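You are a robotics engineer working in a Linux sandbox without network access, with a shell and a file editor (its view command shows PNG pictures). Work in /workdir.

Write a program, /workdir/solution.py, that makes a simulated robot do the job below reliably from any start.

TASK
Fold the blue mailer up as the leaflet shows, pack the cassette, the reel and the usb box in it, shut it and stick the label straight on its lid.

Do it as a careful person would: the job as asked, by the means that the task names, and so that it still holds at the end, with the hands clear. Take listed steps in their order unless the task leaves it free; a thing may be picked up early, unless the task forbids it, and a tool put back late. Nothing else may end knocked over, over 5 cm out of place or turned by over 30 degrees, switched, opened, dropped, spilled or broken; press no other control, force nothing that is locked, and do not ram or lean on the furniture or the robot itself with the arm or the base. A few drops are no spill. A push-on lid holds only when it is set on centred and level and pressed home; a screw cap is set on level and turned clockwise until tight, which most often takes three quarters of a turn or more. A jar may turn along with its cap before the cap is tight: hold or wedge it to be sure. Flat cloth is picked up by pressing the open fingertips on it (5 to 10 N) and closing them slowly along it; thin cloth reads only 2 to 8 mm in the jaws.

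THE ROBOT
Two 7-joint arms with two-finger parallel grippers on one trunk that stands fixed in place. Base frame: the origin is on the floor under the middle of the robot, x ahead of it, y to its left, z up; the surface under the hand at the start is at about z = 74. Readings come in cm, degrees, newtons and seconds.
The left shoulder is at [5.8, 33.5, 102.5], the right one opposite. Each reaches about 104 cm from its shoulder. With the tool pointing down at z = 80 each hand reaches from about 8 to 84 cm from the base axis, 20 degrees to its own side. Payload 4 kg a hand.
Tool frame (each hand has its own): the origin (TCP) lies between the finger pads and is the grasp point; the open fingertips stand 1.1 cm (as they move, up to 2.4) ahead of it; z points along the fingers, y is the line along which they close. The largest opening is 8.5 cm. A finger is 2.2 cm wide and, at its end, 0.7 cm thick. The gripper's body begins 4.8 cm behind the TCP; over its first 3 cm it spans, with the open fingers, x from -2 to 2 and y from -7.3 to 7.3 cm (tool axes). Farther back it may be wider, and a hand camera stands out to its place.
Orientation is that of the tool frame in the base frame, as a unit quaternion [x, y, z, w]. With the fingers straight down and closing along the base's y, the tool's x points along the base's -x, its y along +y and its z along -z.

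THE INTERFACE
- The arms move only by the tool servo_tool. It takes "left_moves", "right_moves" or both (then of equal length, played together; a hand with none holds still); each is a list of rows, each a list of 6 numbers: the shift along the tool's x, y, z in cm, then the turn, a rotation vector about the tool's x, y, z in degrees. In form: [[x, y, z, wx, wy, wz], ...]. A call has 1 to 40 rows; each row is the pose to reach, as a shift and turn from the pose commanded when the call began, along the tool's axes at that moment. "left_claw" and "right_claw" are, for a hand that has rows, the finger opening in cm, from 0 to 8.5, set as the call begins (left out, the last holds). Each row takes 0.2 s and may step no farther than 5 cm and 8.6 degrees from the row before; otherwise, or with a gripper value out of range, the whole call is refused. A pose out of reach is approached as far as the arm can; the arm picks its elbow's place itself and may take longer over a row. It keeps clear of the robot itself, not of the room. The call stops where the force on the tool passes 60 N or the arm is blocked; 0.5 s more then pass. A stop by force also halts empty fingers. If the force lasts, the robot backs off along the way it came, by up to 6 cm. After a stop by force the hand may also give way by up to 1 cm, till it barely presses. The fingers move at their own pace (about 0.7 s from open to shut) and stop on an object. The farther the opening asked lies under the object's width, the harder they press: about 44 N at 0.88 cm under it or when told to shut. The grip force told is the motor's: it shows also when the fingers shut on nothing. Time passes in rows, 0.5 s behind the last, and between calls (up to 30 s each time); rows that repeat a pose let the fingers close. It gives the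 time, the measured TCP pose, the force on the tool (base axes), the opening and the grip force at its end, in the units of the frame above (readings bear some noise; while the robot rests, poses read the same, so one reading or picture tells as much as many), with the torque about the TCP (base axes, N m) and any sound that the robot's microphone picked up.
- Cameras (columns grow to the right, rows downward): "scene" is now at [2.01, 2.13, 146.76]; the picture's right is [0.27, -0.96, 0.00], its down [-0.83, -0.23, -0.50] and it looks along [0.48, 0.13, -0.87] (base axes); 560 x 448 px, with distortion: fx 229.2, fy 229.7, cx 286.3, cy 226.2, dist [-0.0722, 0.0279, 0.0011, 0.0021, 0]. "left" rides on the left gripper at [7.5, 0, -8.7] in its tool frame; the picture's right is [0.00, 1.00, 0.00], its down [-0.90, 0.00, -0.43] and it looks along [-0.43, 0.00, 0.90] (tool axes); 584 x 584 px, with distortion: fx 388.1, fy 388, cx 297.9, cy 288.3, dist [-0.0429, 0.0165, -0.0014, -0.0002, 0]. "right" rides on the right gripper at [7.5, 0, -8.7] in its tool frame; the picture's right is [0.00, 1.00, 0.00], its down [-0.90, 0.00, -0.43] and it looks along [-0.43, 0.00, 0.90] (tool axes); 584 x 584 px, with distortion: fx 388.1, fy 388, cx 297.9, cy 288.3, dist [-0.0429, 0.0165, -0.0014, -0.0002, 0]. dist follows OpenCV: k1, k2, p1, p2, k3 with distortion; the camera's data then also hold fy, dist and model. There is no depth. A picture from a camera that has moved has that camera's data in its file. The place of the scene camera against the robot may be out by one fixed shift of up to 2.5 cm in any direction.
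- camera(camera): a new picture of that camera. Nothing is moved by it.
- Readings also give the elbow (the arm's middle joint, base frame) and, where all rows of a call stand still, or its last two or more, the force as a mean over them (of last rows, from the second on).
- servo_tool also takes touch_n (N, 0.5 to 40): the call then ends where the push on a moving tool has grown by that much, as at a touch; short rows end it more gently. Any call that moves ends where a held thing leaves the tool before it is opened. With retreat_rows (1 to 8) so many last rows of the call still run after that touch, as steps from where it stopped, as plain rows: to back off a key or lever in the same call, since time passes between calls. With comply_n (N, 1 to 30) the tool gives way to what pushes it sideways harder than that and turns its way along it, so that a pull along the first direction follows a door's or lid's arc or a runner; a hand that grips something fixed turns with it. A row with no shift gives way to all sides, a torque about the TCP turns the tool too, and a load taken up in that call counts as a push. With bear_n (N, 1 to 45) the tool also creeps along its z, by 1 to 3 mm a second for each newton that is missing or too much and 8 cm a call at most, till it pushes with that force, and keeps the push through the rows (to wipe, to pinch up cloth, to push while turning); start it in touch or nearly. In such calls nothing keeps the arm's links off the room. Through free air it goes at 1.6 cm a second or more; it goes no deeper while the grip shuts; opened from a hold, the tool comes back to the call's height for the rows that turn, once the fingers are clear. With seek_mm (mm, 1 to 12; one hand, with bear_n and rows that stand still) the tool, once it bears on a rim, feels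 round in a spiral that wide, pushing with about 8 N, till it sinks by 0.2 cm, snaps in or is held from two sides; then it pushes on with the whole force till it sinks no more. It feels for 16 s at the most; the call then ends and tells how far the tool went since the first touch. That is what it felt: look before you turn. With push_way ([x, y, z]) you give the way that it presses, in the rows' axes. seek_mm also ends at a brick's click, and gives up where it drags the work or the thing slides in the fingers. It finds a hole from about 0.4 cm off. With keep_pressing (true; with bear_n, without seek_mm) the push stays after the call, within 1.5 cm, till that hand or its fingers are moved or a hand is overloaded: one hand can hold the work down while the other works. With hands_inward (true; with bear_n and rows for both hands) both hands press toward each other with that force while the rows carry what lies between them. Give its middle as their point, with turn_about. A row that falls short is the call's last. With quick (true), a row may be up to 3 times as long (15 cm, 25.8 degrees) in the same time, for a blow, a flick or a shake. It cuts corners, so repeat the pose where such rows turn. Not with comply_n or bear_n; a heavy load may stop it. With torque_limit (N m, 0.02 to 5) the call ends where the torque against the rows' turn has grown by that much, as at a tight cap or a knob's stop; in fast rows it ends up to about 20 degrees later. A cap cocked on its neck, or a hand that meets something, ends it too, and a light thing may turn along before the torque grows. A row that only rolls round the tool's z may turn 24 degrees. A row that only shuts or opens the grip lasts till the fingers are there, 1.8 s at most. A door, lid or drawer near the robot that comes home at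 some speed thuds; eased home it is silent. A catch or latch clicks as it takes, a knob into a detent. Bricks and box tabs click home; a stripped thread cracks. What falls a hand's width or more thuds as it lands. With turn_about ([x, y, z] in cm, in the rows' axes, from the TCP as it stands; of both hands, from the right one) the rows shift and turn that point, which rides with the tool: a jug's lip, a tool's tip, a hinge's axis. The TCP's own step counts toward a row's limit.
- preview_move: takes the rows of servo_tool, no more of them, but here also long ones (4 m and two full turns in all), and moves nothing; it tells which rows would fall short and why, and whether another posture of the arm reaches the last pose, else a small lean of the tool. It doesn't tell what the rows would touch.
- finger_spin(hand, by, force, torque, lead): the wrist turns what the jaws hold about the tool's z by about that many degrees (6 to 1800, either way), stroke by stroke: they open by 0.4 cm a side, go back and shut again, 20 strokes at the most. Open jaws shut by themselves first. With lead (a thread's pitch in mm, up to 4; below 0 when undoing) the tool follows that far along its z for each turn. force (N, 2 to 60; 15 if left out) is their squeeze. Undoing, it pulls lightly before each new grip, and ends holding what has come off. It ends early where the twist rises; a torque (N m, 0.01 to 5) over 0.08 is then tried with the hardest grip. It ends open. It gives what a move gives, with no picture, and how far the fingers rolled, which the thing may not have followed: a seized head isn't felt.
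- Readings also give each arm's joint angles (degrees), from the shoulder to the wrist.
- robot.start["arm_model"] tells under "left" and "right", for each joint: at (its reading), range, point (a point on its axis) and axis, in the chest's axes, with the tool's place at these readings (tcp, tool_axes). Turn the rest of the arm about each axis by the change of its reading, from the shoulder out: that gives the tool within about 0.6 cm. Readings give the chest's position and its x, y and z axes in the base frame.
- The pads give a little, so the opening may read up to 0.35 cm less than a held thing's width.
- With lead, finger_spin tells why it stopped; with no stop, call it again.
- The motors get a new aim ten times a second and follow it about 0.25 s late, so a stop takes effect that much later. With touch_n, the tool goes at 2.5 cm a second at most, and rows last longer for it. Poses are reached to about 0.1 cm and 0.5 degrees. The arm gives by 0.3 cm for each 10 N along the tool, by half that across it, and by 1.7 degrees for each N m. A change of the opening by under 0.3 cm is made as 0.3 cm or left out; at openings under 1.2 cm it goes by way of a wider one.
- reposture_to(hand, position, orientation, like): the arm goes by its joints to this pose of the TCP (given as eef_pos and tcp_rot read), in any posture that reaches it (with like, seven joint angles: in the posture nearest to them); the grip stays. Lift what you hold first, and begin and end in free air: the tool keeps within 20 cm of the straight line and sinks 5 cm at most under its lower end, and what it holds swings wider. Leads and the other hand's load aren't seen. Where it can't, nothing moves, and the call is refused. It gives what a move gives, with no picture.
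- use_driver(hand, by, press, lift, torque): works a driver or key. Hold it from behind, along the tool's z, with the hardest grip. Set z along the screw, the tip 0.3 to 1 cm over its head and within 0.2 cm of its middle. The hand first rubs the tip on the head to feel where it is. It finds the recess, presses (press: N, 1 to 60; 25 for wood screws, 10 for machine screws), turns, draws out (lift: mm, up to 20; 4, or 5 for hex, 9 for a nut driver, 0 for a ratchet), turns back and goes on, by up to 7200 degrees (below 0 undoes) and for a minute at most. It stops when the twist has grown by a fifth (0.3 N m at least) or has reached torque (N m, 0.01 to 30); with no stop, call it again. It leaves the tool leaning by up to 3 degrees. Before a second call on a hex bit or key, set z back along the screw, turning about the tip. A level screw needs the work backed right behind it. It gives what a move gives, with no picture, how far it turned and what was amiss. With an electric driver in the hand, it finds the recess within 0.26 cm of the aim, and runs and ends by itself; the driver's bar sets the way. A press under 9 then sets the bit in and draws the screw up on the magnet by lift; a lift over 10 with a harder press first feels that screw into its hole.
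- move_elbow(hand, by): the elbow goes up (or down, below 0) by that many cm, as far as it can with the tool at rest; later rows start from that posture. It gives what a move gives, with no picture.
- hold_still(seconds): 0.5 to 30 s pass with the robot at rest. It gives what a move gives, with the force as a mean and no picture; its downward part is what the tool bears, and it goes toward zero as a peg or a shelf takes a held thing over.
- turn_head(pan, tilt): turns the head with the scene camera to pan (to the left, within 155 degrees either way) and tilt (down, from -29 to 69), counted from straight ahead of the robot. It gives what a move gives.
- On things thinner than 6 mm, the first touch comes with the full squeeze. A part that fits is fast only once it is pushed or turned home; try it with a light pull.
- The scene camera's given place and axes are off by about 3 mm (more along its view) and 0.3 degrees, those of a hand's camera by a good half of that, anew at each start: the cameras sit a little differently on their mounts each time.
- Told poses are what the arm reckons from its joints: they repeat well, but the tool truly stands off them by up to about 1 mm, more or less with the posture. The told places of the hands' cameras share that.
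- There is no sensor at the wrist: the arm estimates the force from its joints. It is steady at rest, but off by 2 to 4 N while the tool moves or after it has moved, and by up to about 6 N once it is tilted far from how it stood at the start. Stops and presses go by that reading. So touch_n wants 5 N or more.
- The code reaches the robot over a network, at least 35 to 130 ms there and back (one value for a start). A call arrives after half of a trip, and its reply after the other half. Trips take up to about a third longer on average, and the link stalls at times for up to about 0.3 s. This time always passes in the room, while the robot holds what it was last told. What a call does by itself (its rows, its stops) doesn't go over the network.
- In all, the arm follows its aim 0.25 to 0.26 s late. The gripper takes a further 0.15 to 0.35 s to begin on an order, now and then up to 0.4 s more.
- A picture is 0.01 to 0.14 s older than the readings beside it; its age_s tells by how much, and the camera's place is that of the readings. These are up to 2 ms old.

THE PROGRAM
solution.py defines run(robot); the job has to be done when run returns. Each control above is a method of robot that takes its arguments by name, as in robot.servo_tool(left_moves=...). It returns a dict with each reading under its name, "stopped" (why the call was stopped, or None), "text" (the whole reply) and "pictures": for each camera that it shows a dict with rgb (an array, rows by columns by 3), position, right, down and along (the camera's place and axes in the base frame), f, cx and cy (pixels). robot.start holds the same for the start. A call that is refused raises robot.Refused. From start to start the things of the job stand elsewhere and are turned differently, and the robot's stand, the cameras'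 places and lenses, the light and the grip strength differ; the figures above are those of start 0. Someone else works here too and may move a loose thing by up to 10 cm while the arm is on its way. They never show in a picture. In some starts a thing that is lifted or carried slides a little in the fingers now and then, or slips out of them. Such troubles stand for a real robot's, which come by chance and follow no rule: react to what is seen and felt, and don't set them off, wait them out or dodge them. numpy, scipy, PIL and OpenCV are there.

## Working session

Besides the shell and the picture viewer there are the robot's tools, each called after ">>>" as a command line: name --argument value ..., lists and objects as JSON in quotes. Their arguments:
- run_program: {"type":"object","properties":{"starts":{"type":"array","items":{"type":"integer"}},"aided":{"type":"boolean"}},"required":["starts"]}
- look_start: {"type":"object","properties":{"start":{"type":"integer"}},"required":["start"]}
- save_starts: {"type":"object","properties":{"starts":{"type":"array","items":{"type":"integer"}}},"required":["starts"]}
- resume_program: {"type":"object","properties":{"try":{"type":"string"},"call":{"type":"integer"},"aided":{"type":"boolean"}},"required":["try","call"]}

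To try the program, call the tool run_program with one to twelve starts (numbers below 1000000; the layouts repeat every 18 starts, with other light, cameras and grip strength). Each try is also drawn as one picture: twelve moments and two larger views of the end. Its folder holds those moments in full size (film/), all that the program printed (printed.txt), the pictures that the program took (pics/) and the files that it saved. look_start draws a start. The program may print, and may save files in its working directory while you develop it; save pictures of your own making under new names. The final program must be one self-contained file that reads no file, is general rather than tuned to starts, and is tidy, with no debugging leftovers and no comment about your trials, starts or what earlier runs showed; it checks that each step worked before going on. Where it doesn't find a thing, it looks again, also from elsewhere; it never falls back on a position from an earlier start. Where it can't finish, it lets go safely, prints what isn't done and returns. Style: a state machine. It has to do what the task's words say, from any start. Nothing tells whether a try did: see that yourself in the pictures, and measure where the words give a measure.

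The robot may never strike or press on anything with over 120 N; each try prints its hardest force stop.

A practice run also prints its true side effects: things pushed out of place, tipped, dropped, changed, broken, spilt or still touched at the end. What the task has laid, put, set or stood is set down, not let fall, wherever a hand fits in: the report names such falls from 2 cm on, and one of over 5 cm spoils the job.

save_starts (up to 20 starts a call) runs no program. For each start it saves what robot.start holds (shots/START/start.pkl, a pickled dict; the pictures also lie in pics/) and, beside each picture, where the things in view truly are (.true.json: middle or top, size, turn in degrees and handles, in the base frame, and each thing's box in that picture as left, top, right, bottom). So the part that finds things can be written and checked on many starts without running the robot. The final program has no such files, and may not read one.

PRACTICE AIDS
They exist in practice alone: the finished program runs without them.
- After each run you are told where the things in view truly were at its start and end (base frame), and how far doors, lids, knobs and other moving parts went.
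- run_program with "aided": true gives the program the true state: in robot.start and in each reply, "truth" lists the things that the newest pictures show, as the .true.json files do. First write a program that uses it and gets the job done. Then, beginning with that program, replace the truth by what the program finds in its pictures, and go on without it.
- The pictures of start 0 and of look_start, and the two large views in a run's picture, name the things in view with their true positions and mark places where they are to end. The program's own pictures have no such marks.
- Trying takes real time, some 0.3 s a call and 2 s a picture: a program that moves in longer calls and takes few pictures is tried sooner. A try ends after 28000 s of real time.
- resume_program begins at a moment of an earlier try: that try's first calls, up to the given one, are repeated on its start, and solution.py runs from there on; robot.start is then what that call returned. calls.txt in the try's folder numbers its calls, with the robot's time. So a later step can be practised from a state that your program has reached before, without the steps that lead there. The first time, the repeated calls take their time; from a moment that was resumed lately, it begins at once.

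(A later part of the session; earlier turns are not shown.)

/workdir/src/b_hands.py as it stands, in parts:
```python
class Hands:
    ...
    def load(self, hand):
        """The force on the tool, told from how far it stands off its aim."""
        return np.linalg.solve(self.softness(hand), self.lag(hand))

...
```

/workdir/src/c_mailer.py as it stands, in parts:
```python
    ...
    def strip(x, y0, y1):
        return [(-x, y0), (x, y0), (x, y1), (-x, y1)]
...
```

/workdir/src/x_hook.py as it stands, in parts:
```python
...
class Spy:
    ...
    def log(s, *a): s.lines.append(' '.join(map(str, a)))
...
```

```bash
cd /workdir; python3 - <<'P'
import pickle,re,numpy as np
for r in ('49','50','56'):
    d=pickle.load(open(f'runs/048_start{r}/dev.pkl','rb')); L=open(f'runs/048_start{r}/log.txt').read().split('\n'); J={n:(l,rr) for n,l,rr in d['joints']}
    print('==',r)
    for i,l in enumerate(L):
        if 'out of reach' in l and not l.startswith('FAILED'):
            for k in (L[i-1],l):
                m=re.match(r'\s+(\d+) ',k)
                if m: print(k[:250].strip(),'\n        ',np.round(J[int(m[1])]).astype(int).tolist())
P
```

```text
== 49
78 144s pry:1076<open_up:1231 l[38.8,-7.5,76.4]F[-10,1,4]w0.0 r[61.0,-6.0,76.6]F[3,-1,23]w0.0 | 
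         [[32, 53, -32, 89, 34, 48, 101], [25, 55, 6, 74, -18, 49, -8]]
79 147s pry:1078<open_up:1231 l[40.1,-7.4,82.9]F[-9,2,1]w0.0 r[61.1,-6.0,76.6]F[4,-1,23]w0.0 | LO=2 front=9 back=18 BM@52.5,-9.3,75.9,-87.0t18  left hand out of reach, approached as far as the arm can: row 9 (row 9: the arm would meet the other arm 
         [[30, 48, -36, 85, 30, 57, 105], [25, 55, 6, 74, -18, 49, -8]]
80 148s back_off:1125<recover:1668 l[40.1,-7.4,82.9]F[-9,2,1]w0.0 r[61.1,-6.0,76.6]F[4,-1,23]w0.0 |   left hand out of reach, approached as far as the arm can: row 1 (row 1: the arm would meet the other arm; short by 1.8 cm and 0.0 degrees) 
         [[30, 48, -36, 85, 30, 57, 105], [25, 55, 6, 74, -18, 49, -8]]
80 148s back_off:1125<recover:1668 l[40.1,-7.4,82.9]F[-9,2,1]w0.0 r[61.1,-6.0,76.6]F[4,-1,23]w0.0 |   left hand out of reach, approached as far as the arm can: row 1 (row 1: the arm would meet the other arm; short by 1.8 cm and 0.0 degrees) 
         [[30, 48, -36, 85, 30, 57, 105], [25, 55, 6, 74, -18, 49, -8]]
81 148s back_off:1126<recover:1668 l[40.1,-7.4,82.9]F[-9,2,1]w0.0 r[61.1,-6.0,76.6]F[4,-1,23]w0.0 |   left hand out of reach, approached as far as the arm can: row 1 (row 1: the arm would meet the other arm; short by 3.4 cm and 0.0 degrees) 
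         [[30, 48, -36, 85, 30, 57, 105], [25, 55, 6, 74, -18, 49, -8]]
95 181s pry:1076<open_up:1231 l[38.9,-7.5,76.4]F[-12,1,7]w0.0 r[60.9,-6.2,76.6]F[1,-1,28]w0.0 | 
         [[37, 51, -23, 89, 24, 46, 108], [29, 55, 13, 74, -24, 50, -3]]
96 183s pry:1078<open_up:1231 l[39.8,-7.3,81.1]F[-10,0,1]w0.0 r[61.0,-6.2,76.6]F[2,-0,27]w0.0 | LO=3 front=6 back=15 BM@52.5,-9.4,75.7,-87.0t15  left hand out of reach, approached as far as the arm can: row 8 (row 8: the arm would meet the other ar 
         [[35, 47, -25, 86, 23, 53, 110], [29, 55, 13, 74, -24, 50, -3]]
97 184s back_off:1125<recover:1668 l[39.8,-7.3,81.1]F[-10,0,1]w0.0 r[61.0,-6.2,76.6]F[2,-0,27]w0.0 |   left hand out of reach, approached as far as the arm can: row 1 (row 1: the arm would meet the other arm; short by 1.8 cm and 0.0 degrees) 
         [[35, 47, -25, 86, 23, 53, 110], [29, 55, 13, 74, -24, 50, -3]]
97 184s back_off:1125<recover:1668 l[39.8,-7.3,81.1]F[-10,0,1]w0.0 r[61.0,-6.2,76.6]F[2,-0,27]w0.0 |   left hand out of reach, approached as far as the arm can: row 1 (row 1: the arm would meet the other arm; short by 1.8 cm and 0.0 degrees) 
         [[35, 47, -25, 86, 23, 53, 110], [29, 55, 13, 74, -24, 50, -3]]
98 185s back_off:1126<recover:1668 l[39.8,-7.3,81.1]F[-10,0,1]w0.0 r[61.0,-6.2,76.6]F[2,-0,27]w0.0 |   left hand out of reach, approached as far as the arm can: row 1 (row 1: the arm would meet the other arm; short by 3.8 cm and 0.0 degrees) 
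         [[35, 47, -25, 86, 23, 53, 110], [29, 55, 13, 74, -24, 50, -3]]
100 188s back_off:1126<recover:1668 r[60.5,-7.2,98.0]F[-2,1,2]w0.0 | 
         [[35, 47, -25, 86, 23, 52, 110], [29, 42, 18, 59, -20, 80, -10]]
101 190s go_home:937<recover:1669 l[40.3,-7.1,96.4]F[1,1,-2]w0.0 r[60.6,-7.2,97.9]F[-2,1,1]w0.0 |   left hand out of reach, approached as far as the arm can: row 5 (row 5: the arm would meet the other arm; short by 1.7 cm and 0.0 degrees) 
         [[33, 37, -30, 75, 18, 73, 114], [29, 42, 18, 59, -20, 80, -10]]
102 190s go_home:937<recover:1669 l[40.3,-7.1,96.4]F[1,1,-2]w0.0 r[60.6,-7.2,98.0]F[-2,0,0]w0.0 |   left hand out of reach, approached as far as the arm can: row 1 (row 1: the arm would meet the other arm; short by 1.6 cm and 0.0 degrees) 
         [[33, 37, -30, 75, 18, 73, 114], [29, 42, 18, 58, -20, 80, -10]]
== 50
20 33s find_items:965<find_items:1764 r[47.8,-16.4,95.3]F[0,1,1]w0.0 | 
         [[-19, 15, -20, 91, 5, 75, 128], [1, 24, -37, 102, 30, 56, 99]]
22 36s find_items:965<find_items:1764 l[46.8,36.5,105.2]F[12,29,20]w0.0 r[46.2,29.8,102.0]F[-12,-28,-20]w0.0 |   right hand out of reach, approached as far as the arm can: row 14 (row 14: the arm would meet the other arm; short by 0.5 cm and 0.0 de 
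         [[-24, 16, -20, 88, 0, 78, 136], [50, 49, -32, 47, 40, 67, 70]]
23 37s go_home:937<recover:1669 l[46.7,36.4,105.1]F[11,28,18]w0.0 r[46.6,29.7,102.2]F[-13,-27,-18]w0.0 | 
         [[-24, 17, -20, 87, 0, 79, 135], [51, 49, -32, 47, 41, 67, 70]]
24 38s go_home:939<recover:1669 l[46.7,36.4,105.1]F[11,28,18]w0.0 r[46.7,29.7,102.2]F[-13,-27,-18]w0.0 |   left hand out of reach, approached as far as the arm can: row 1 (row 1: the arm would meet the other arm; short by 2.0 cm and 6.0 degrees) 
         [[-24, 17, -20, 87, 0, 79, 135], [51, 49, -32, 47, 41, 67, 70]]
25 39s go_home:937<recover:1669 l[46.7,36.4,105.1]F[11,28,18]w0.0 r[46.7,29.7,102.2]F[-13,-27,-19]w0.0 | 
         [[-24, 17, -20, 87, 0, 79, 135], [51, 49, -32, 47, 41, 67, 70]]
26 40s go_home:939<recover:1669 l[46.7,36.4,105.1]F[11,28,18]w0.0 r[46.7,29.7,102.2]F[-13,-27,-19]w0.0 |   left hand out of reach, approached as far as the arm can: row 1 (row 1: the arm would meet the other arm; short by 1.9 cm and 6.0 degrees) 
         [[-24, 17, -20, 87, 0, 79, 135], [51, 49, -32, 47, 41, 67, 70]]
27 40s go_home:937<recover:1669 l[46.7,36.4,105.1]F[11,28,18]w0.0 r[46.7,29.7,102.2]F[-13,-27,-19]w0.0 | 
         [[-24, 17, -20, 87, 0, 79, 135], [51, 49, -32, 47, 41, 67, 70]]
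28 41s go_home:939<recover:1669 l[46.7,36.4,105.1]F[11,28,18]w0.0 r[46.7,29.7,102.2]F[-13,-27,-19]w0.0 |   left hand out of reach, approached as far as the arm can: row 1 (row 1: the arm would meet the other arm; short by 1.9 cm and 6.0 degrees) 
         [[-24, 17, -20, 87, 0, 79, 135], [51, 49, -32, 47, 41, 67, 70]]
== 56
115 264s back_wall:1267 r[68.8,-14.1,76.4]F[-2,1,2]w0.0 | lid=-2 
         [[24, 15, 25, 115, -52, 62, 172], [-20, 65, -30, 94, -82, 21, 96]]
116 267s hold:1050<back_wall:1272 l[39.0,2.2,86.0]F[1,-0,0]w0.0 |   left hand out of reach, approached as far as the arm can: row 9 (row 9: the arm would meet the robot's body; short by 0.5 cm and 2.0 degrees) 
         [[102, 38, 51, 133, -43, -6, 152], [-20, 65, -30, 94, -82, 21, 96]]
117 269s back_off:1125<recover:1668 l[37.3,2.5,88.0]F[-1,1,0]w0.0 |   left hand out of reach, approached as far as the arm can: row 2 (row 2: the arm would meet the robot's body; short by 0.9 cm and 0.0 degrees) 
         [[111, 37, 61, 134, -61, -1, 170], [-20, 65, -30, 94, -82, 21, 96]]
117 269s back_off:1125<recover:1668 l[37.3,2.5,88.0]F[-1,1,0]w0.0 |   left hand out of reach, approached as far as the arm can: row 2 (row 2: the arm would meet the robot's body; short by 0.9 cm and 0.0 degrees) 
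         [[111, 37, 61, 134, -61, -1, 170], [-20, 65, -30, 94, -82, 21, 96]]
118 270s back_off:1126<recover:1668 l[37.3,2.5,88.0]F[-1,1,0]w0.0 |   left hand out of reach, approached as far as the arm can: row 1 (row 1: the arm would meet the robot's body; short by 3.0 cm and 0.0 degrees) 
         [[111, 37, 61, 134, -61, -1, 170], [-20, 65, -30, 94, -82, 21, 96]]
120 273s back_off:1126<recover:1668 r[65.8,-18.9,100.0]F[-1,0,2]w0.0 | 
         [[111, 37, 61, 134, -61, -1, 170], [-20, 34, -18, 95, -58, 43, 55]]
121 274s go_home:937<recover:1669 l[37.3,2.5,88.0]F[-1,1,-0]w0.0 r[65.8,-18.9,100.0]F[-1,0,2]w0.0 |   left hand out of reach, approached as far as the arm can: row 1 (row 1: the arm would meet the robot's body; short by 3.3 cm and 0.0 degrees) 
         [[111, 37, 61, 134, -61, -1, 170], [-20, 34, -18, 95, -58, 43, 55]]
122 274s back_off:1125<recover:1668 l[37.3,2.5,88.0]F[-1,1,-0]w0.0 |   left hand out of reach, approached as far as the arm can: row 1 (row 1: the arm would meet the robot's body; short by 1.8 cm and 0.0 degrees) 
         [[111, 37, 61, 134, -61, -1, 170], [-20, 34, -18, 95, -58, 43, 55]]
122 274s back_off:1125<recover:1668 l[37.3,2.5,88.0]F[-1,1,-0]w0.0 |   left hand out of reach, approached as far as the arm can: row 1 (row 1: the arm would meet the robot's body; short by 1.8 cm and 0.0 degrees) 
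         [[111, 37, 61, 134, -61, -1, 170], [-20, 34, -18, 95, -58, 43, 55]]
123 275s back_off:1126<recover:1668 l[37.3,2.5,88.0]F[-1,1,-0]w0.0 |   left hand out of reach, approached as far as the arm can: row 1 (row 1: the arm would meet the robot's body; short by 3.0 cm and 0.0 degrees) 
         [[111, 37, 61, 134, -61, -1, 170], [-20, 34, -18, 95, -58, 43, 55]]
123 275s back_off:1126<recover:1668 l[37.3,2.5,88.0]F[-1,1,-0]w0.0 |   left hand out of reach, approached as far as the arm can: row 1 (row 1: the arm would meet the robot's body; short by 3.0 cm and 0.0 degrees) 
         [[111, 37, 61, 134, -61, -1, 170], [-20, 34, -18, 95, -58, 43, 55]]
124 276s go_home:937<recover:1669 l[37.3,2.5,88.0]F[-1,1,-0]w0.0 r[65.8,-18.9,100.0]F[-1,-0,2]w0.0 |   left hand out of reach, approached as far as the arm can: row 1 (row 1: the arm would meet the robot's body; short by 3.3 cm and 0.0 degrees) 
         [[111, 37, 61, 134, -61, -1, 170], [-20, 34, -18, 95, -58, 43, 55]]
125 277s back_off:1125<recover:1668 l[37.3,2.5,88.0]F[-1,1,-0]w0.0 |   left hand out of reach, approached as far as the arm can: row 1 (row 1: the arm would meet the robot's body; short by 1.8 cm and 0.0 degrees) 
         [[111, 37, 61, 134, -61, -1, 170], [-20, 34, -18, 95, -58, 43, 55]]
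125 277s back_off:1125<recover:1668 l[37.3,2.5,88.0]F[-1,1,-0]w0.0 |   left hand out of reach, approached as far as the arm can: row 1 (row 1: the arm would meet the robot's body; short by 1.8 cm and 0.0 degrees) 
         [[111, 37, 61, 134, -61, -1, 170], [-20, 34, -18, 95, -58, 43, 55]]
126 278s back_off:1126<recover:1668 l[37.3,2.5,88.0]F[-1,1,-0]w0.0 |   left hand out of reach, approached as far as the arm can: row 1 (row 1: the arm would meet the robot's body; short by 3.0 cm and 0.0 degrees) 
         [[111, 37, 61, 134, -61, -1, 170], [-20, 34, -18, 95, -58, 43, 55]]
126 278s back_off:1126<recover:1668 l[37.3,2.5,88.0]F[-1,1,-0]w0.0 |   left hand out of reach, approached as far as the arm can: row 1 (row 1: the arm would meet the robot's body; short by 3.0 cm and 0.0 degrees) 
         [[111, 37, 61, 134, -61, -1, 170], [-20, 34, -18, 95, -58, 43, 55]]
127 278s go_home:937<recover:1669 l[37.3,2.5,88.0]F[-1,1,-0]w0.0 r[65.8,-18.9,100.0]F[-1,0,2]w0.0 |   left hand out of reach, approached as far as the arm can: row 1 (row 1: the arm would meet the robot's body; short by 3.3 cm and 0.0 degrees) 
         [[111, 37, 61, 134, -61, -1, 170], [-20, 34, -18, 95, -58, 43, 55]]
```

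```bash
cd /workdir/src; wc -l *.py; cat a_base.py b_hands.py
```

```text
   136 a_base.py
   145 b_hands.py
    93 c_mailer.py
   239 d_sight.py
   143 e_table.py
   157 f_plan.py
   111 fake.py
    74 fake2.py
   213 g_body.py
   563 h_job.py
    13 p1.py
     7 sub.py
    45 x_dev.py
   103 x_hook.py
     1 x_opt.py
  2043 total
import math
import re
from collections import Counter

import numpy as np
import cv2
from scipy.spatial.transform import Rotation as Rot

TABLE = 74.0
SIDE = {'left': -1, 'right': 1}
CAM_AT = np.array([7.5, 0, -8.7])
CAM_AXES = np.array([[0, 1, 0], [-0.9023, 0, -0.4311], [-0.4311, 0, 0.9023]]).T
UP = np.array([0, 0, 1.0])
JOINT_STIFFNESS = np.array([115e3] * 4 + [60e3] * 3)
TOOL_GIVE = np.diag([0.015, 0.015, 0.03])


class Failed(Exception):
    """A step that did not work."""


def vec(*v):
    return np.array(v, float)


def unit(v):
    v = np.asarray(v, float)
    return v / np.linalg.norm(v)


def wrap(a, about=0.0, period=360.0):
    return (a - about + period / 2) % period - period / 2 + about


def turn(axis, deg):
    return cv2.Rodrigues(np.asarray(axis, float) * math.radians(deg))[0]


def heading(deg):
    return vec(math.cos(math.radians(deg)), math.sin(math.radians(deg)), 0)


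def tool(lean_x, lean_y, camera):
    """Tool axes: the wrist leans toward +x and +y by these degrees, the camera stands at that heading."""
    return turn((-lean_y, lean_x, 0), 1) @ turn(UP, camera) @ np.diag([1.0, -1, -1])


def facing(way, camera):
    """Tool axes with the fingers along this way and the camera on that side."""
    z = unit(way)
    x = unit(camera - (camera @ z) * z)
    return np.array([x, np.cross(z, x), z]).T


def untool(R, hand):
    """The arguments of tool() for these axes, with the heading in the range that this wrist can turn through."""
    up = -R[:, 2]
    size = math.hypot(up[0], up[1])
    lean = up[:2] / max(size, 1e-9) * math.degrees(math.atan2(size, up[2]))
    x = turn((-lean[1], lean[0], 0), -1) @ R[:, 0]
    return vec(*lean, wrap(math.degrees(math.atan2(x[1], x[0])), 60 * SIDE[hand]))


def tip_length(opening):
    """How far the fingertips stand ahead of the TCP."""
    return math.sqrt(5.715 ** 2 - (opening / 2 - 0.53) ** 2) - 3.3


def corner(R, way, opening=0.0):
    """The point of the fingertips, in tool axes, that lies farthest along a direction."""
    d = np.clip(8 * R.T @ way, -1, 1)
    return vec(1.1 * d[0], (opening / 2 + 0.7) * d[1], tip_length(opening))


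def ramp(x, xs, ys):
    return float(np.interp(x, xs, ys))


def other(hand):
    return 'left' if hand == 'right' else 'right'


def gripper_balls(pose, opening):
    """Balls (x, y, z, radius) that cover a gripper with its camera, some 0.6 cm too large."""
    w = opening / 2
    finger = (w + 0.4, 1.4, 1.4), (w + 0.5, -0.3, 1.6), (w + 1.3, -2.4, 2.2), (w / 2 + 2.8, -4.6, 2.6), (3.8 + 0.28 * w, -7.4, 3)
    shape = np.array([(0, s * y, z, r) for s in (-1, 1) for y, z, r in finger] + [(0, 0, z, 4.8) for z in range(-9, -30, -4)]
                     + [(8.3, 0, -9.7, 2.8), (5, 2, -15, 4), (5, -2, -15, 4)])
    return np.c_[shape[:, :3] @ pose[1].T + pose[0], shape[:, 3]]


def arm_span(hand, pose):
    """From the wrist's centre to the shoulder, with the tool at this pose."""
    return vec(5.8, -33.5 * SIDE[hand], 102.5) - pose[0] + 31 * pose[1][:, 2]


def twist(hand, span, camera):
    """How far the camera's heading lies from the way that the arm points, toward the end of the wrist's range at 180."""
    return SIDE[hand] * (camera - np.degrees(np.arctan2(-span[1], -span[0])))


def steepness(span):
    """How steeply the upper arm has to rise, with the elbow up. Near upright the shoulder's joints wind up."""
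    size = np.linalg.norm(span)
    return math.degrees(math.acos(min(1, (size ** 2 + 778) / (84 * size))) - math.asin(span[2] / size))


def in_reach(hand, pose):
    """The pose, leaning about its fingertips by as little as the arm needs to get there."""
    p, R = pose
    tip = p + 2 * R[:, 2]
    for _ in range(120):
        span = arm_span(hand, (p, R))
        size = np.linalg.norm(span)
        if 25.5 < size < 72.2 and steepness(span) < 80:
            break
        R = turn(unit(np.cross(span, R[:, 2])), math.copysign(0.3, size - 65)) @ R
        p = tip - 2 * R[:, 2]
    return p, R


def viewing(hand, target, distance, lean, camera):
    """A pose in reach in which the hand's camera has the target in the part of its picture that the fingers leave free."""
    lean, camera = vec(*lean), wrap(camera, 60 * SIDE[hand])
    for _ in range(80):
        R = tool(*lean, camera)
        p = target - R @ (CAM_AT + distance * vec(-0.26, 0, 0.966))
        span = arm_span(hand, (p, R))
        size = np.linalg.norm(span)
        if not 30 < size < 69 or steepness(span) > 76:
            lean += unit(span[:2]) * np.sign(size - 65)
        elif twist(hand, span, camera) > 165:
            camera -= 2 * SIDE[hand]
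        else:
            break
    return p, R


class Hands:
    """Moves the arms along poses (position, axes) given in the base frame."""

    def __init__(self, robot):
        self.robot = robot
        self.last = dict(robot.start)
        self.aim = {h: self.pose(h) for h in SIDE}
        self.carrying, self.heard = False, ''

    def pose(self, hand):
        return vec(*self.last[hand + '_eef_pos']), Rot.from_quat(self.last[hand + '_tcp_rot']).as_matrix()

    def force(self, hand):
        return vec(*self.last[hand + '_wrist_force'])

    def opening(self, hand):
        return self.last[hand + '_gripper_width']

    def lag(self, hand):
        return self.pose(hand)[0] - self.aim[hand][0]

    def softness(self, hand):
        """The matrix that takes a force on the fingertips to how far they give."""
        model = self.robot.start['arm_model'][hand]
        R, t, points, axes = np.eye(3), np.zeros(3), [], []
        for now, then, point, axis in zip(self.last[hand + '_joint angles'], model['at'], model['point'], model['axis']):
            points.append(R @ point + t)
            axes.append(R @ axis)
            E = turn(unit(axis), now - then)
            R, t = R @ E, t + R @ (point - E @ point)
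        J = np.cross(axes, R @ model['tcp'] + t - np.array(points)).T
        axes = self.aim[hand][1]
        return J @ np.diag(1 / JOINT_STIFFNESS) @ J.T + axes @ TOOL_GIVE @ axes.T

    def load(self, hand):
        """The force on the tool, told from how far it stands off its aim."""
        return np.linalg.solve(self.softness(hand), self.lag(hand))

    def pushing(self, hand, pose, force):
        """The aim that makes the tool, stopped at this pose, push with this force."""
        return pose[0] + self.softness(hand) @ force, pose[1]

    def rows(self, hand, poses, step):
        """Steps through the poses, turning by lean and heading so that the wrist keeps within its range."""
        out = [self.aim[hand]]
        for p1, R1 in poses:
            (p0, R0), n = out[-1], 1
            a0, a1 = untool(R0, hand), untool(R1, hand)
            while True:
                leg = out[-1:] + [in_reach(hand, (p0 + (p1 - p0) * k / n, tool(*(a0 + (a1 - a0) * k / n)))) for k in range(1, n + 1)]
                worst = max(max(np.linalg.norm(q - p) / min(step, 4.8), np.linalg.norm(cv2.Rodrigues(R.T @ S)[0]) / 0.14) for (p, R), (q, S) in zip(leg, leg[1:]))
                if worst < 1.001 and n >= abs(a1[2] - a0[2]) / 8 or n > 150:
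                    break
                n = max(n + 1, math.ceil(n * min(worst, 3) - 0.01))
            out += leg[1:]
        return out[1:]

    def move(self, paths, claws=None, step=4.0, rest=0, **how):
        """Runs each hand through its poses; returns why it stopped early, or None."""
        rows = {h: self.rows(h, poses, step) for h, poses in paths.items()}
        n = max(map(len, rows.values())) + rest
        rows = {h: r + r[-1:] * (n - len(r)) for h, r in rows.items()}
        claws = {h + '_claw': float(w) for h, w in (claws or {}).items() if w is not None}
        while n:
            size = min(n, 40)
            for h, r in rows.items():
                for k in range(1, size):
                    if np.trace(self.aim[h][1].T @ r[k][1]) < -0.8:
                        size = k
                        break
            args = {}
            for h, r in rows.items():
                p0, R0 = self.aim[h]
                args[h + '_moves'] = [[*map(float, R0.T @ (p - p0)), *map(float, Rot.from_matrix(R0.T @ R).as_rotvec(degrees=True))]
                                      for p, R in r[:size]]
            self.last.update(self.robot.servo_tool(**args, **claws, **how))
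            self.heard += ' '.join(re.findall('heard.*', self.last['text']))
            why = self.last['stopped'] or ('out of reach' if 'out of reach' in self.last['text'] else None)
            if why:
                aims, self.aim = self.aim, {h: self.pose(h) for h in SIDE}
                slid = not self.carrying and re.search(r'row (\d+).*held thing left', why)
                return self.move({h: rows[h][int(slid[1]) - 1:] if h in rows else [aims[h]] for h in SIDE}, step=step, **how) if slid else why
            for h in rows:
                self.aim[h], rows[h] = rows[h][size - 1], rows[h][size:]
            n, claws = n - size, {}
        return None

    def go(self, hand, *poses, claw=None, **how):
        why = self.move({hand: poses}, {hand: claw}, **how)
        if why:
            raise Failed(f'the {hand} hand was stopped: {why}')

    def both(self, left, right, claws=(None, None), **how):
        why = self.move({'left': left, 'right': right}, dict(zip(SIDE, claws)), **how)
        if why:
            raise Failed(f'the hands were stopped: {why}')

    def press(self, hand, pose, way, force):
        """Pushes on what the fingertips meet at about this pose, feeding on till the force is there. Returns where they stand."""
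        p, R = self.pushing(hand, pose, force * way)
        for _ in range(4):
            self.go(hand, (p, R), step=0.7, rest=1)
            short = force + self.load(hand) @ way
            if short < 2:
                break
            p, R = self.pushing(hand, (p, R), (short + 1) * way)
        return self.pose(hand)[0]

    def settle(self):
        """With the hands at rest in free air: takes them to be aimed where they stand."""
        self.aim = {h: self.pose(h) if np.linalg.norm(self.lag(h)) > 0.25 else self.aim[h] for h in SIDE}

    def wound(self, hand):
        shoulder, lift = self.last[hand + '_joint angles'][:2]
        return abs(shoulder) > 110 or lift < -15

    def raised(self, hand, height):
        """The present aim, moved straight up to at least this height over the table."""
        p, R = self.aim[hand]
        return vec(p[0], p[1], max(p[2], TABLE + height)), R

    def reposture(self, hand, pose, joints):
        """Takes the arm to a pose, by its joints if they stand far from these."""
        if abs(vec(*self.last[hand + '_joint angles']) - joints).max() > 60:
            self.last.update(self.robot.reposture_to(hand=hand, position=pose[0].tolist(), orientation=Rot.from_matrix(pose[1]).as_quat().tolist(), like=joints))
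            self.aim[hand] = self.pose(hand)
        self.go(hand, pose)

    def turn_head(self, pan):
        self.last.update(self.robot.turn_head(pan=pan, tilt=58))

    def wait(self, seconds):
        self.last.update(self.robot.hold_still(seconds=seconds))

    def balls(self, hand):
        """Balls (x, y, z, radius) that cover the gripper and the arm."""
        p, R = self.pose(hand)
        arm = np.linspace(p - 31 * R[:, 2], vec(*self.last[hand + '_elbow']), 9)
        return np.vstack([gripper_balls((p, R), self.opening(hand)), np.c_[arm, np.full(9, 7.0)]])

    def picture(self, camera):
        self.last.update(self.robot.camera(camera=camera))
        return self.last['pictures'][camera]
```

```bash
cd /workdir/src; cat g_body.py
```

```text
HOME = {hand: (vec(46, -35 * s, TABLE + 30), tool(0, 0, 130 * s)) for hand, s in SIDE.items()}
HOME_JOINTS = [-10, 15, -15, 88, 4, 77, 130]
PACKING = {'usb box': (-2.2, 0), 'cassette': (1.8, 0), 'reel': (1.6, 1)}


class Worker:
    """What the robot knows of the work, and the looks and small moves that the steps share."""

    def __init__(self, robot):
        self.hands = Hands(robot)
        self.trims = {camera: np.zeros(7) for camera in TRIM_SPREAD}
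        self.mailer = self.table = self.places = self.scene = self.held = self.skew = None
        self.items, self.parked, self.packed = {}, set(), []
        self.expected, self.fixed = {}, set()

    def view(self, camera):
        b = self.hands
        return View(camera, b.picture(camera), np.vstack([b.balls(hand) for hand in SIDE if hand != camera]), self.trims)

    def go_home(self):
        b = self.hands
        b.both(*[[b.raised(hand, 24)] for hand in SIDE], (0, 0))
        for hand in SIDE:
            b.reposture(hand, HOME[hand], HOME_JOINTS)
        b.settle()

    def look(self):
        """Both hands stand back, and the mailer is found again, with the folds that the step was expected to change."""
        b, M = self.hands, self.mailer
        if any(map(b.wound, SIDE)):
            self.go_home()
        flat = M.folded(self.expected).folds['back'] < 45
        poses = [viewing(hand, M.point(0, 5 * flat, 4), 36, (-4, -38 * s), 142 * s) for hand, s in SIDE.items()]
        b.both([poses[0]], [poses[1]], (0, 0), rest=1)
        b.settle()
        self.mailer = find_mailer([self.view(camera) for camera in self.trims], M, self.expected, self.fixed).folded({'base': 0})
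        self.expected = {}

    def find_items(self):
        """Looks for the items that are not yet packed: from the head, then at each spot from the right hand; if need be, once more."""
        b, wanted, fits = self.hands, set(ITEMS) - set(self.packed), []
        self.go_home()
        self.scene = self.view('scene')
        tops = lambda view, least: [spot + (view.eye - spot) * (1, 1, 0) / 80 + ITEM_HEIGHT * UP for spot in self.table.spots(view, self.mailer, least)]
        spots = tops(self.scene, 0.33) + [middle for middle, _ in self.items.values()]
        for again in False, True:
            for top in spots:
                if all(np.linalg.norm(top - middle) > 3.5 or score < 0.2 for score, _, middle, _ in fits):
                    pose = viewing('right', top, 30, (-11, 5), 150 - 40 * again)
                    b.go('right', b.raised('right', 26), (vec(*pose[0][:2], TABLE + 26), pose[1]), pose, rest=1)
                    views = [self.scene, self.view('right')]
                    for name in wanted:
                        middle, yaw, score = fit_item(views, name, top, 2.8)
                        fits.append((score, name, middle, yaw))
            b.go('right', b.raised('right', 26))
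            self.items = {}
            for score, name, middle, yaw in sorted(fits, key=lambda fit: -fit[0]):
                if score > 0.14 and name not in self.items and all(np.linalg.norm(middle - m) > 3.5 for m, _ in self.items.values()):
                    self.items[name] = middle, yaw
            if again or len(self.items) == len(wanted):
                return
            self.go_home()
            b.turn_head(-22)
            spots = tops(self.view('scene'), 0.18)
            b.turn_head(3)

    def in_box(self, name):
        """Whether the right hand's camera, from above, sees the item in the tray."""
        b, M = self.hands, self.mailer
        pose = viewing('right', M.point(0, 0), 30, (-14, 0), 180)
        b.go('right', b.raised('right', 26), self.beside(pose, 24), pose, rest=1)
        view = self.view('right')
        b.go('right', self.beside(pose, 24))
        return max(fit_item([view], name, M.point(x, 0, CARD + k * ITEM_HEIGHT), 2.8)[2] for x in (-3, 3) for k in (1, 2)) > 0.2

    def solids(self, but, box=None):
        """What the right hand has to miss when it takes an item: now, or with the box standing so."""
        M = box or self.mailer
        solids = [(vec(self.table.far + 5, 0, TABLE), 0, vec(5, 200, 11.5))]
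        solids += [(middle, yaw, vec(*ITEMS[name].max(0), 0)) for name, (middle, yaw) in self.items.items() if name != but]
        if box or M.folds['back'] > 45:
            solids += [(M.point(0, 0), M.yaw, vec(9.5, 5.8, 6.7)), (M.point(0, 7, 12), M.yaw, vec(13.8, 1.5, 5.5)), (M.point(0, 8, 20), M.yaw, vec(8, 1.5, 3.5))]
        return solids

    def beside(self, pose, height):
        """A pose at this height from which the right hand passes the standing box and the fence."""
        M, (p, R) = self.mailer, pose
        x, y, _ = (p - M.point(0, 0)) @ M.frame()[0]
        p = M.point(max(x, 23), y) if M.folds['back'] > 45 else p
        p = vec(min(p[0], self.table.far - 11), p[1], TABLE + height + 2.4)
        return p, turn(UP, min(0, 160 - twist('right', arm_span('right', (p, R)), untool(R, 'right')[2]))) @ R

    def take(self, name):
        """Checks that the item still lies where it did, and grips it. Returns the grasp's pitch and extra height."""
        b, width = self.hands, item_width(name)
        for looked in False, True:
            middle, yaw = self.items[name]
            grasp = best_grasp(name, middle, yaw, self.solids(name))
            if not grasp:
                raise Failed(f'the {name} lies out of the fingers\' reach')
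            p, R = holding(middle, *grasp, name)
            if not looked:
                high = vec(*p[:2], TABLE + 26), R
                b.go('right', self.beside(b.aim['right'], 20), self.beside(high, 20), (p - 12 * R[:, 2], R), claw=width + 1.8, rest=1)
                view = self.view('right')
                middle, yaw, _ = fit_item([self.scene, view], name, middle, 0.9)
                if fit_slab([view], ITEMS[name], ITEM_HEIGHT, middle, 0.3, [yaw])[2] < 0.1:
                    self.items = {}
                    raise Failed(f'the {name} is no longer where it was')
                self.items[name] = middle, yaw
        b.go('right', (p - 10 * R[:, 2], R), (p - 3 * R[:, 2], R))
        self.items.pop(name)
        b.go('right', (p, R), touch_n=12, step=1, rest=1)
        b.go('right', (p, R), claw=width - 0.3, rest=6)
        if abs(b.opening('right') - width) > 0.45 or b.last['right_grip_force'] < 8:
            raise Failed(f'the fingers did not get the {name}')
        self.held, b.carrying = (name, (p, R)), True
        return grasp[1], 3 * abs(R[2, 1])

    def set_down(self, pose, slack=100.0):
        """Lowers the held item to this pose, or till it bears on something no higher than the slack, and opens the fingers."""
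        b, name = self.hands, self.held[0]
        b.move({'right': [pose]}, touch_n=10, step=0.7, rest=1)
        if b.opening('right') < item_width(name) - 1:
            raise Failed(f'the {name} slipped out of the fingers')
        if b.aim['right'][0][2] - pose[0][2] > slack:
            raise Failed(f'the {name} met something on its way down')
        self.held, b.carrying = None, False
        b.go('right', b.aim['right'], claw=item_width(name) + 0.8, rest=4)

    def hold(self, hand, x, y, R, force=22, brace=(0, 0), via=()):
        """Presses the shut fingers on the card at this place of the mailer's frame."""
        b, M = self.hands, self.mailer
        on = M.tip_at(x, y, CARD, R)
        b.go(hand, *via, M.tip_at(x, y, 0.9, R), on, b.pushing(hand, on, -force / 2 * UP), b.pushing(hand, on, M.way(*brace, -force)), rest=1)

    def hold_tray(self, hand):
        M, s = self.mailer, SIDE[hand]
        R = M.tool(13 * s, -1, -90 - 45 * s)
        self.hold(hand, 2.8 * s, 0.3, R, via=[M.tip_at(5 * s, -3, 15, R), M.tip_at(3 * s, -0.7, 9, R), M.tip_at(2.8 * s, 0.1, 4, R)])

    def let_go(self, hand, *via):
        p, R = self.hands.pose(hand)
        self.hands.go(hand, (p, R), (p + 1.5 * UP, R), *via)

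    def leave_tray(self, hand):
        M, s, R = self.mailer, SIDE[hand], self.hands.aim[hand][1]
        self.let_go(hand, M.tip_at(3 * s, -0.7, 9, R), M.tip_at(6 * s, -3, 14, R), M.tip_at(14 * s, -4, 16, R))

    def floor(self, hand):
        """How much higher than reckoned the upright fingers, which press lightly, have met the table."""
        b = self.hands
        return float(np.clip(b.pose(hand)[0][2] - tip_length(0) - TABLE, -0.15, 0.15)) if b.load(hand)[2] > 2 else 0.0

    def pry(self, hand, edge, inward, force, angles):
        """Pushes the fingertips against a card's edge on the table and lifts it by friction along edge(angle)."""
        b = self.hands
        p, R = edge(0)
        b.go(hand, (p - 1.5 * inward + 1.5 * UP, R), (p - inward + 0.3 * UP, R), (p - inward - 0.22 * UP, R), rest=2)
        base = (self.floor(hand) - 0.05) * UP
        at = b.press(hand, b.pushing(hand, (p + base, R), -3 * UP), inward, force)
        shift = (at - p) * (1, 1, 0) + base + b.softness(hand) @ (force * inward)
        b.go(hand, *[(edge(a)[0] + shift + min(a / 60, 0.12) * inward, R) for a in angles], rest=4)

    def wall_grip(self, hand, mailer, height=3.2):
        R = mailer.tool(0, -14)
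        return mailer.point(8.98 * SIDE[hand], -2.4, height) - R[:, 2] * tip_length(1), R

    def grip_wall(self, hand):
        b, M = self.hands, self.mailer
        p, R = self.wall_grip(hand, M, 9)
        b.go(hand, (p + M.way(6 * SIDE[hand], -3, 3), R), (p, R), self.wall_grip(hand, M), claw=3.2, rest=1)
        b.go(hand, b.aim[hand], claw=0.3, rest=5)
        if not 0.5 < b.opening(hand) < 1.6:
            raise Failed(f'the {hand} hand did not get the side wall')

    def leave_wall(self, hand):
        b = self.hands
        p, R = b.aim[hand]
        b.go(hand, (p, R), claw=3, rest=2)
        b.go(hand, (p - 6 * R[:, 2], R), (p - 6 * R[:, 2] + self.mailer.way(10 * SIDE[hand], -2, 4), R))

    def off_place(self, goal, slack):
        M = self.mailer
        return max(abs(M.x - goal.x), abs(M.y - goal.y), abs(wrap(M.yaw - goal.yaw)) / 4) > slack

    def shift(self, hand, goal):
        """Takes the tray to the goal by a finished side wall."""
        b = self.hands
        self.grip_wall(hand)
        b.go(hand, self.wall_grip(hand, goal, 3.25), step=1.5, rest=1)
        self.mailer = goal
        self.leave_wall(hand)
        self.look()

    def back_off(self):
        """After a trouble: puts a held item back, frees both hands and lifts them clear."""
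        b = self.hands
        b.aim = {hand: b.pose(hand) for hand in SIDE}
        if self.held and b.opening('right') > item_width(self.held[0]) - 1:
            (p, R), now = self.held[1], b.raised('right', 12)
            b.move({'right': [now, self.beside(now, 9.6), self.beside((p, R), 4), (p + 3.5 * UP, R)]}, step=3)
            self.set_down((p - UP, R))
        self.held, b.carrying = None, False
        for hand in sorted(SIDE, key=lambda hand: b.force(hand)[2]):
            p, R = b.aim[hand]
            if b.last[hand + '_grip_force'] > 5 and b.opening(hand) > 0.2:
                b.move({hand: [(p, R)]}, {hand: min(8.5, b.opening(hand) + 1.5)}, rest=4)
            if p[2] < TABLE + 22:
                b.move({hand: [(p - 7 * R[:, 2], R)]}, step=2)
                b.move({hand: [b.raised(hand, 26)]})
```

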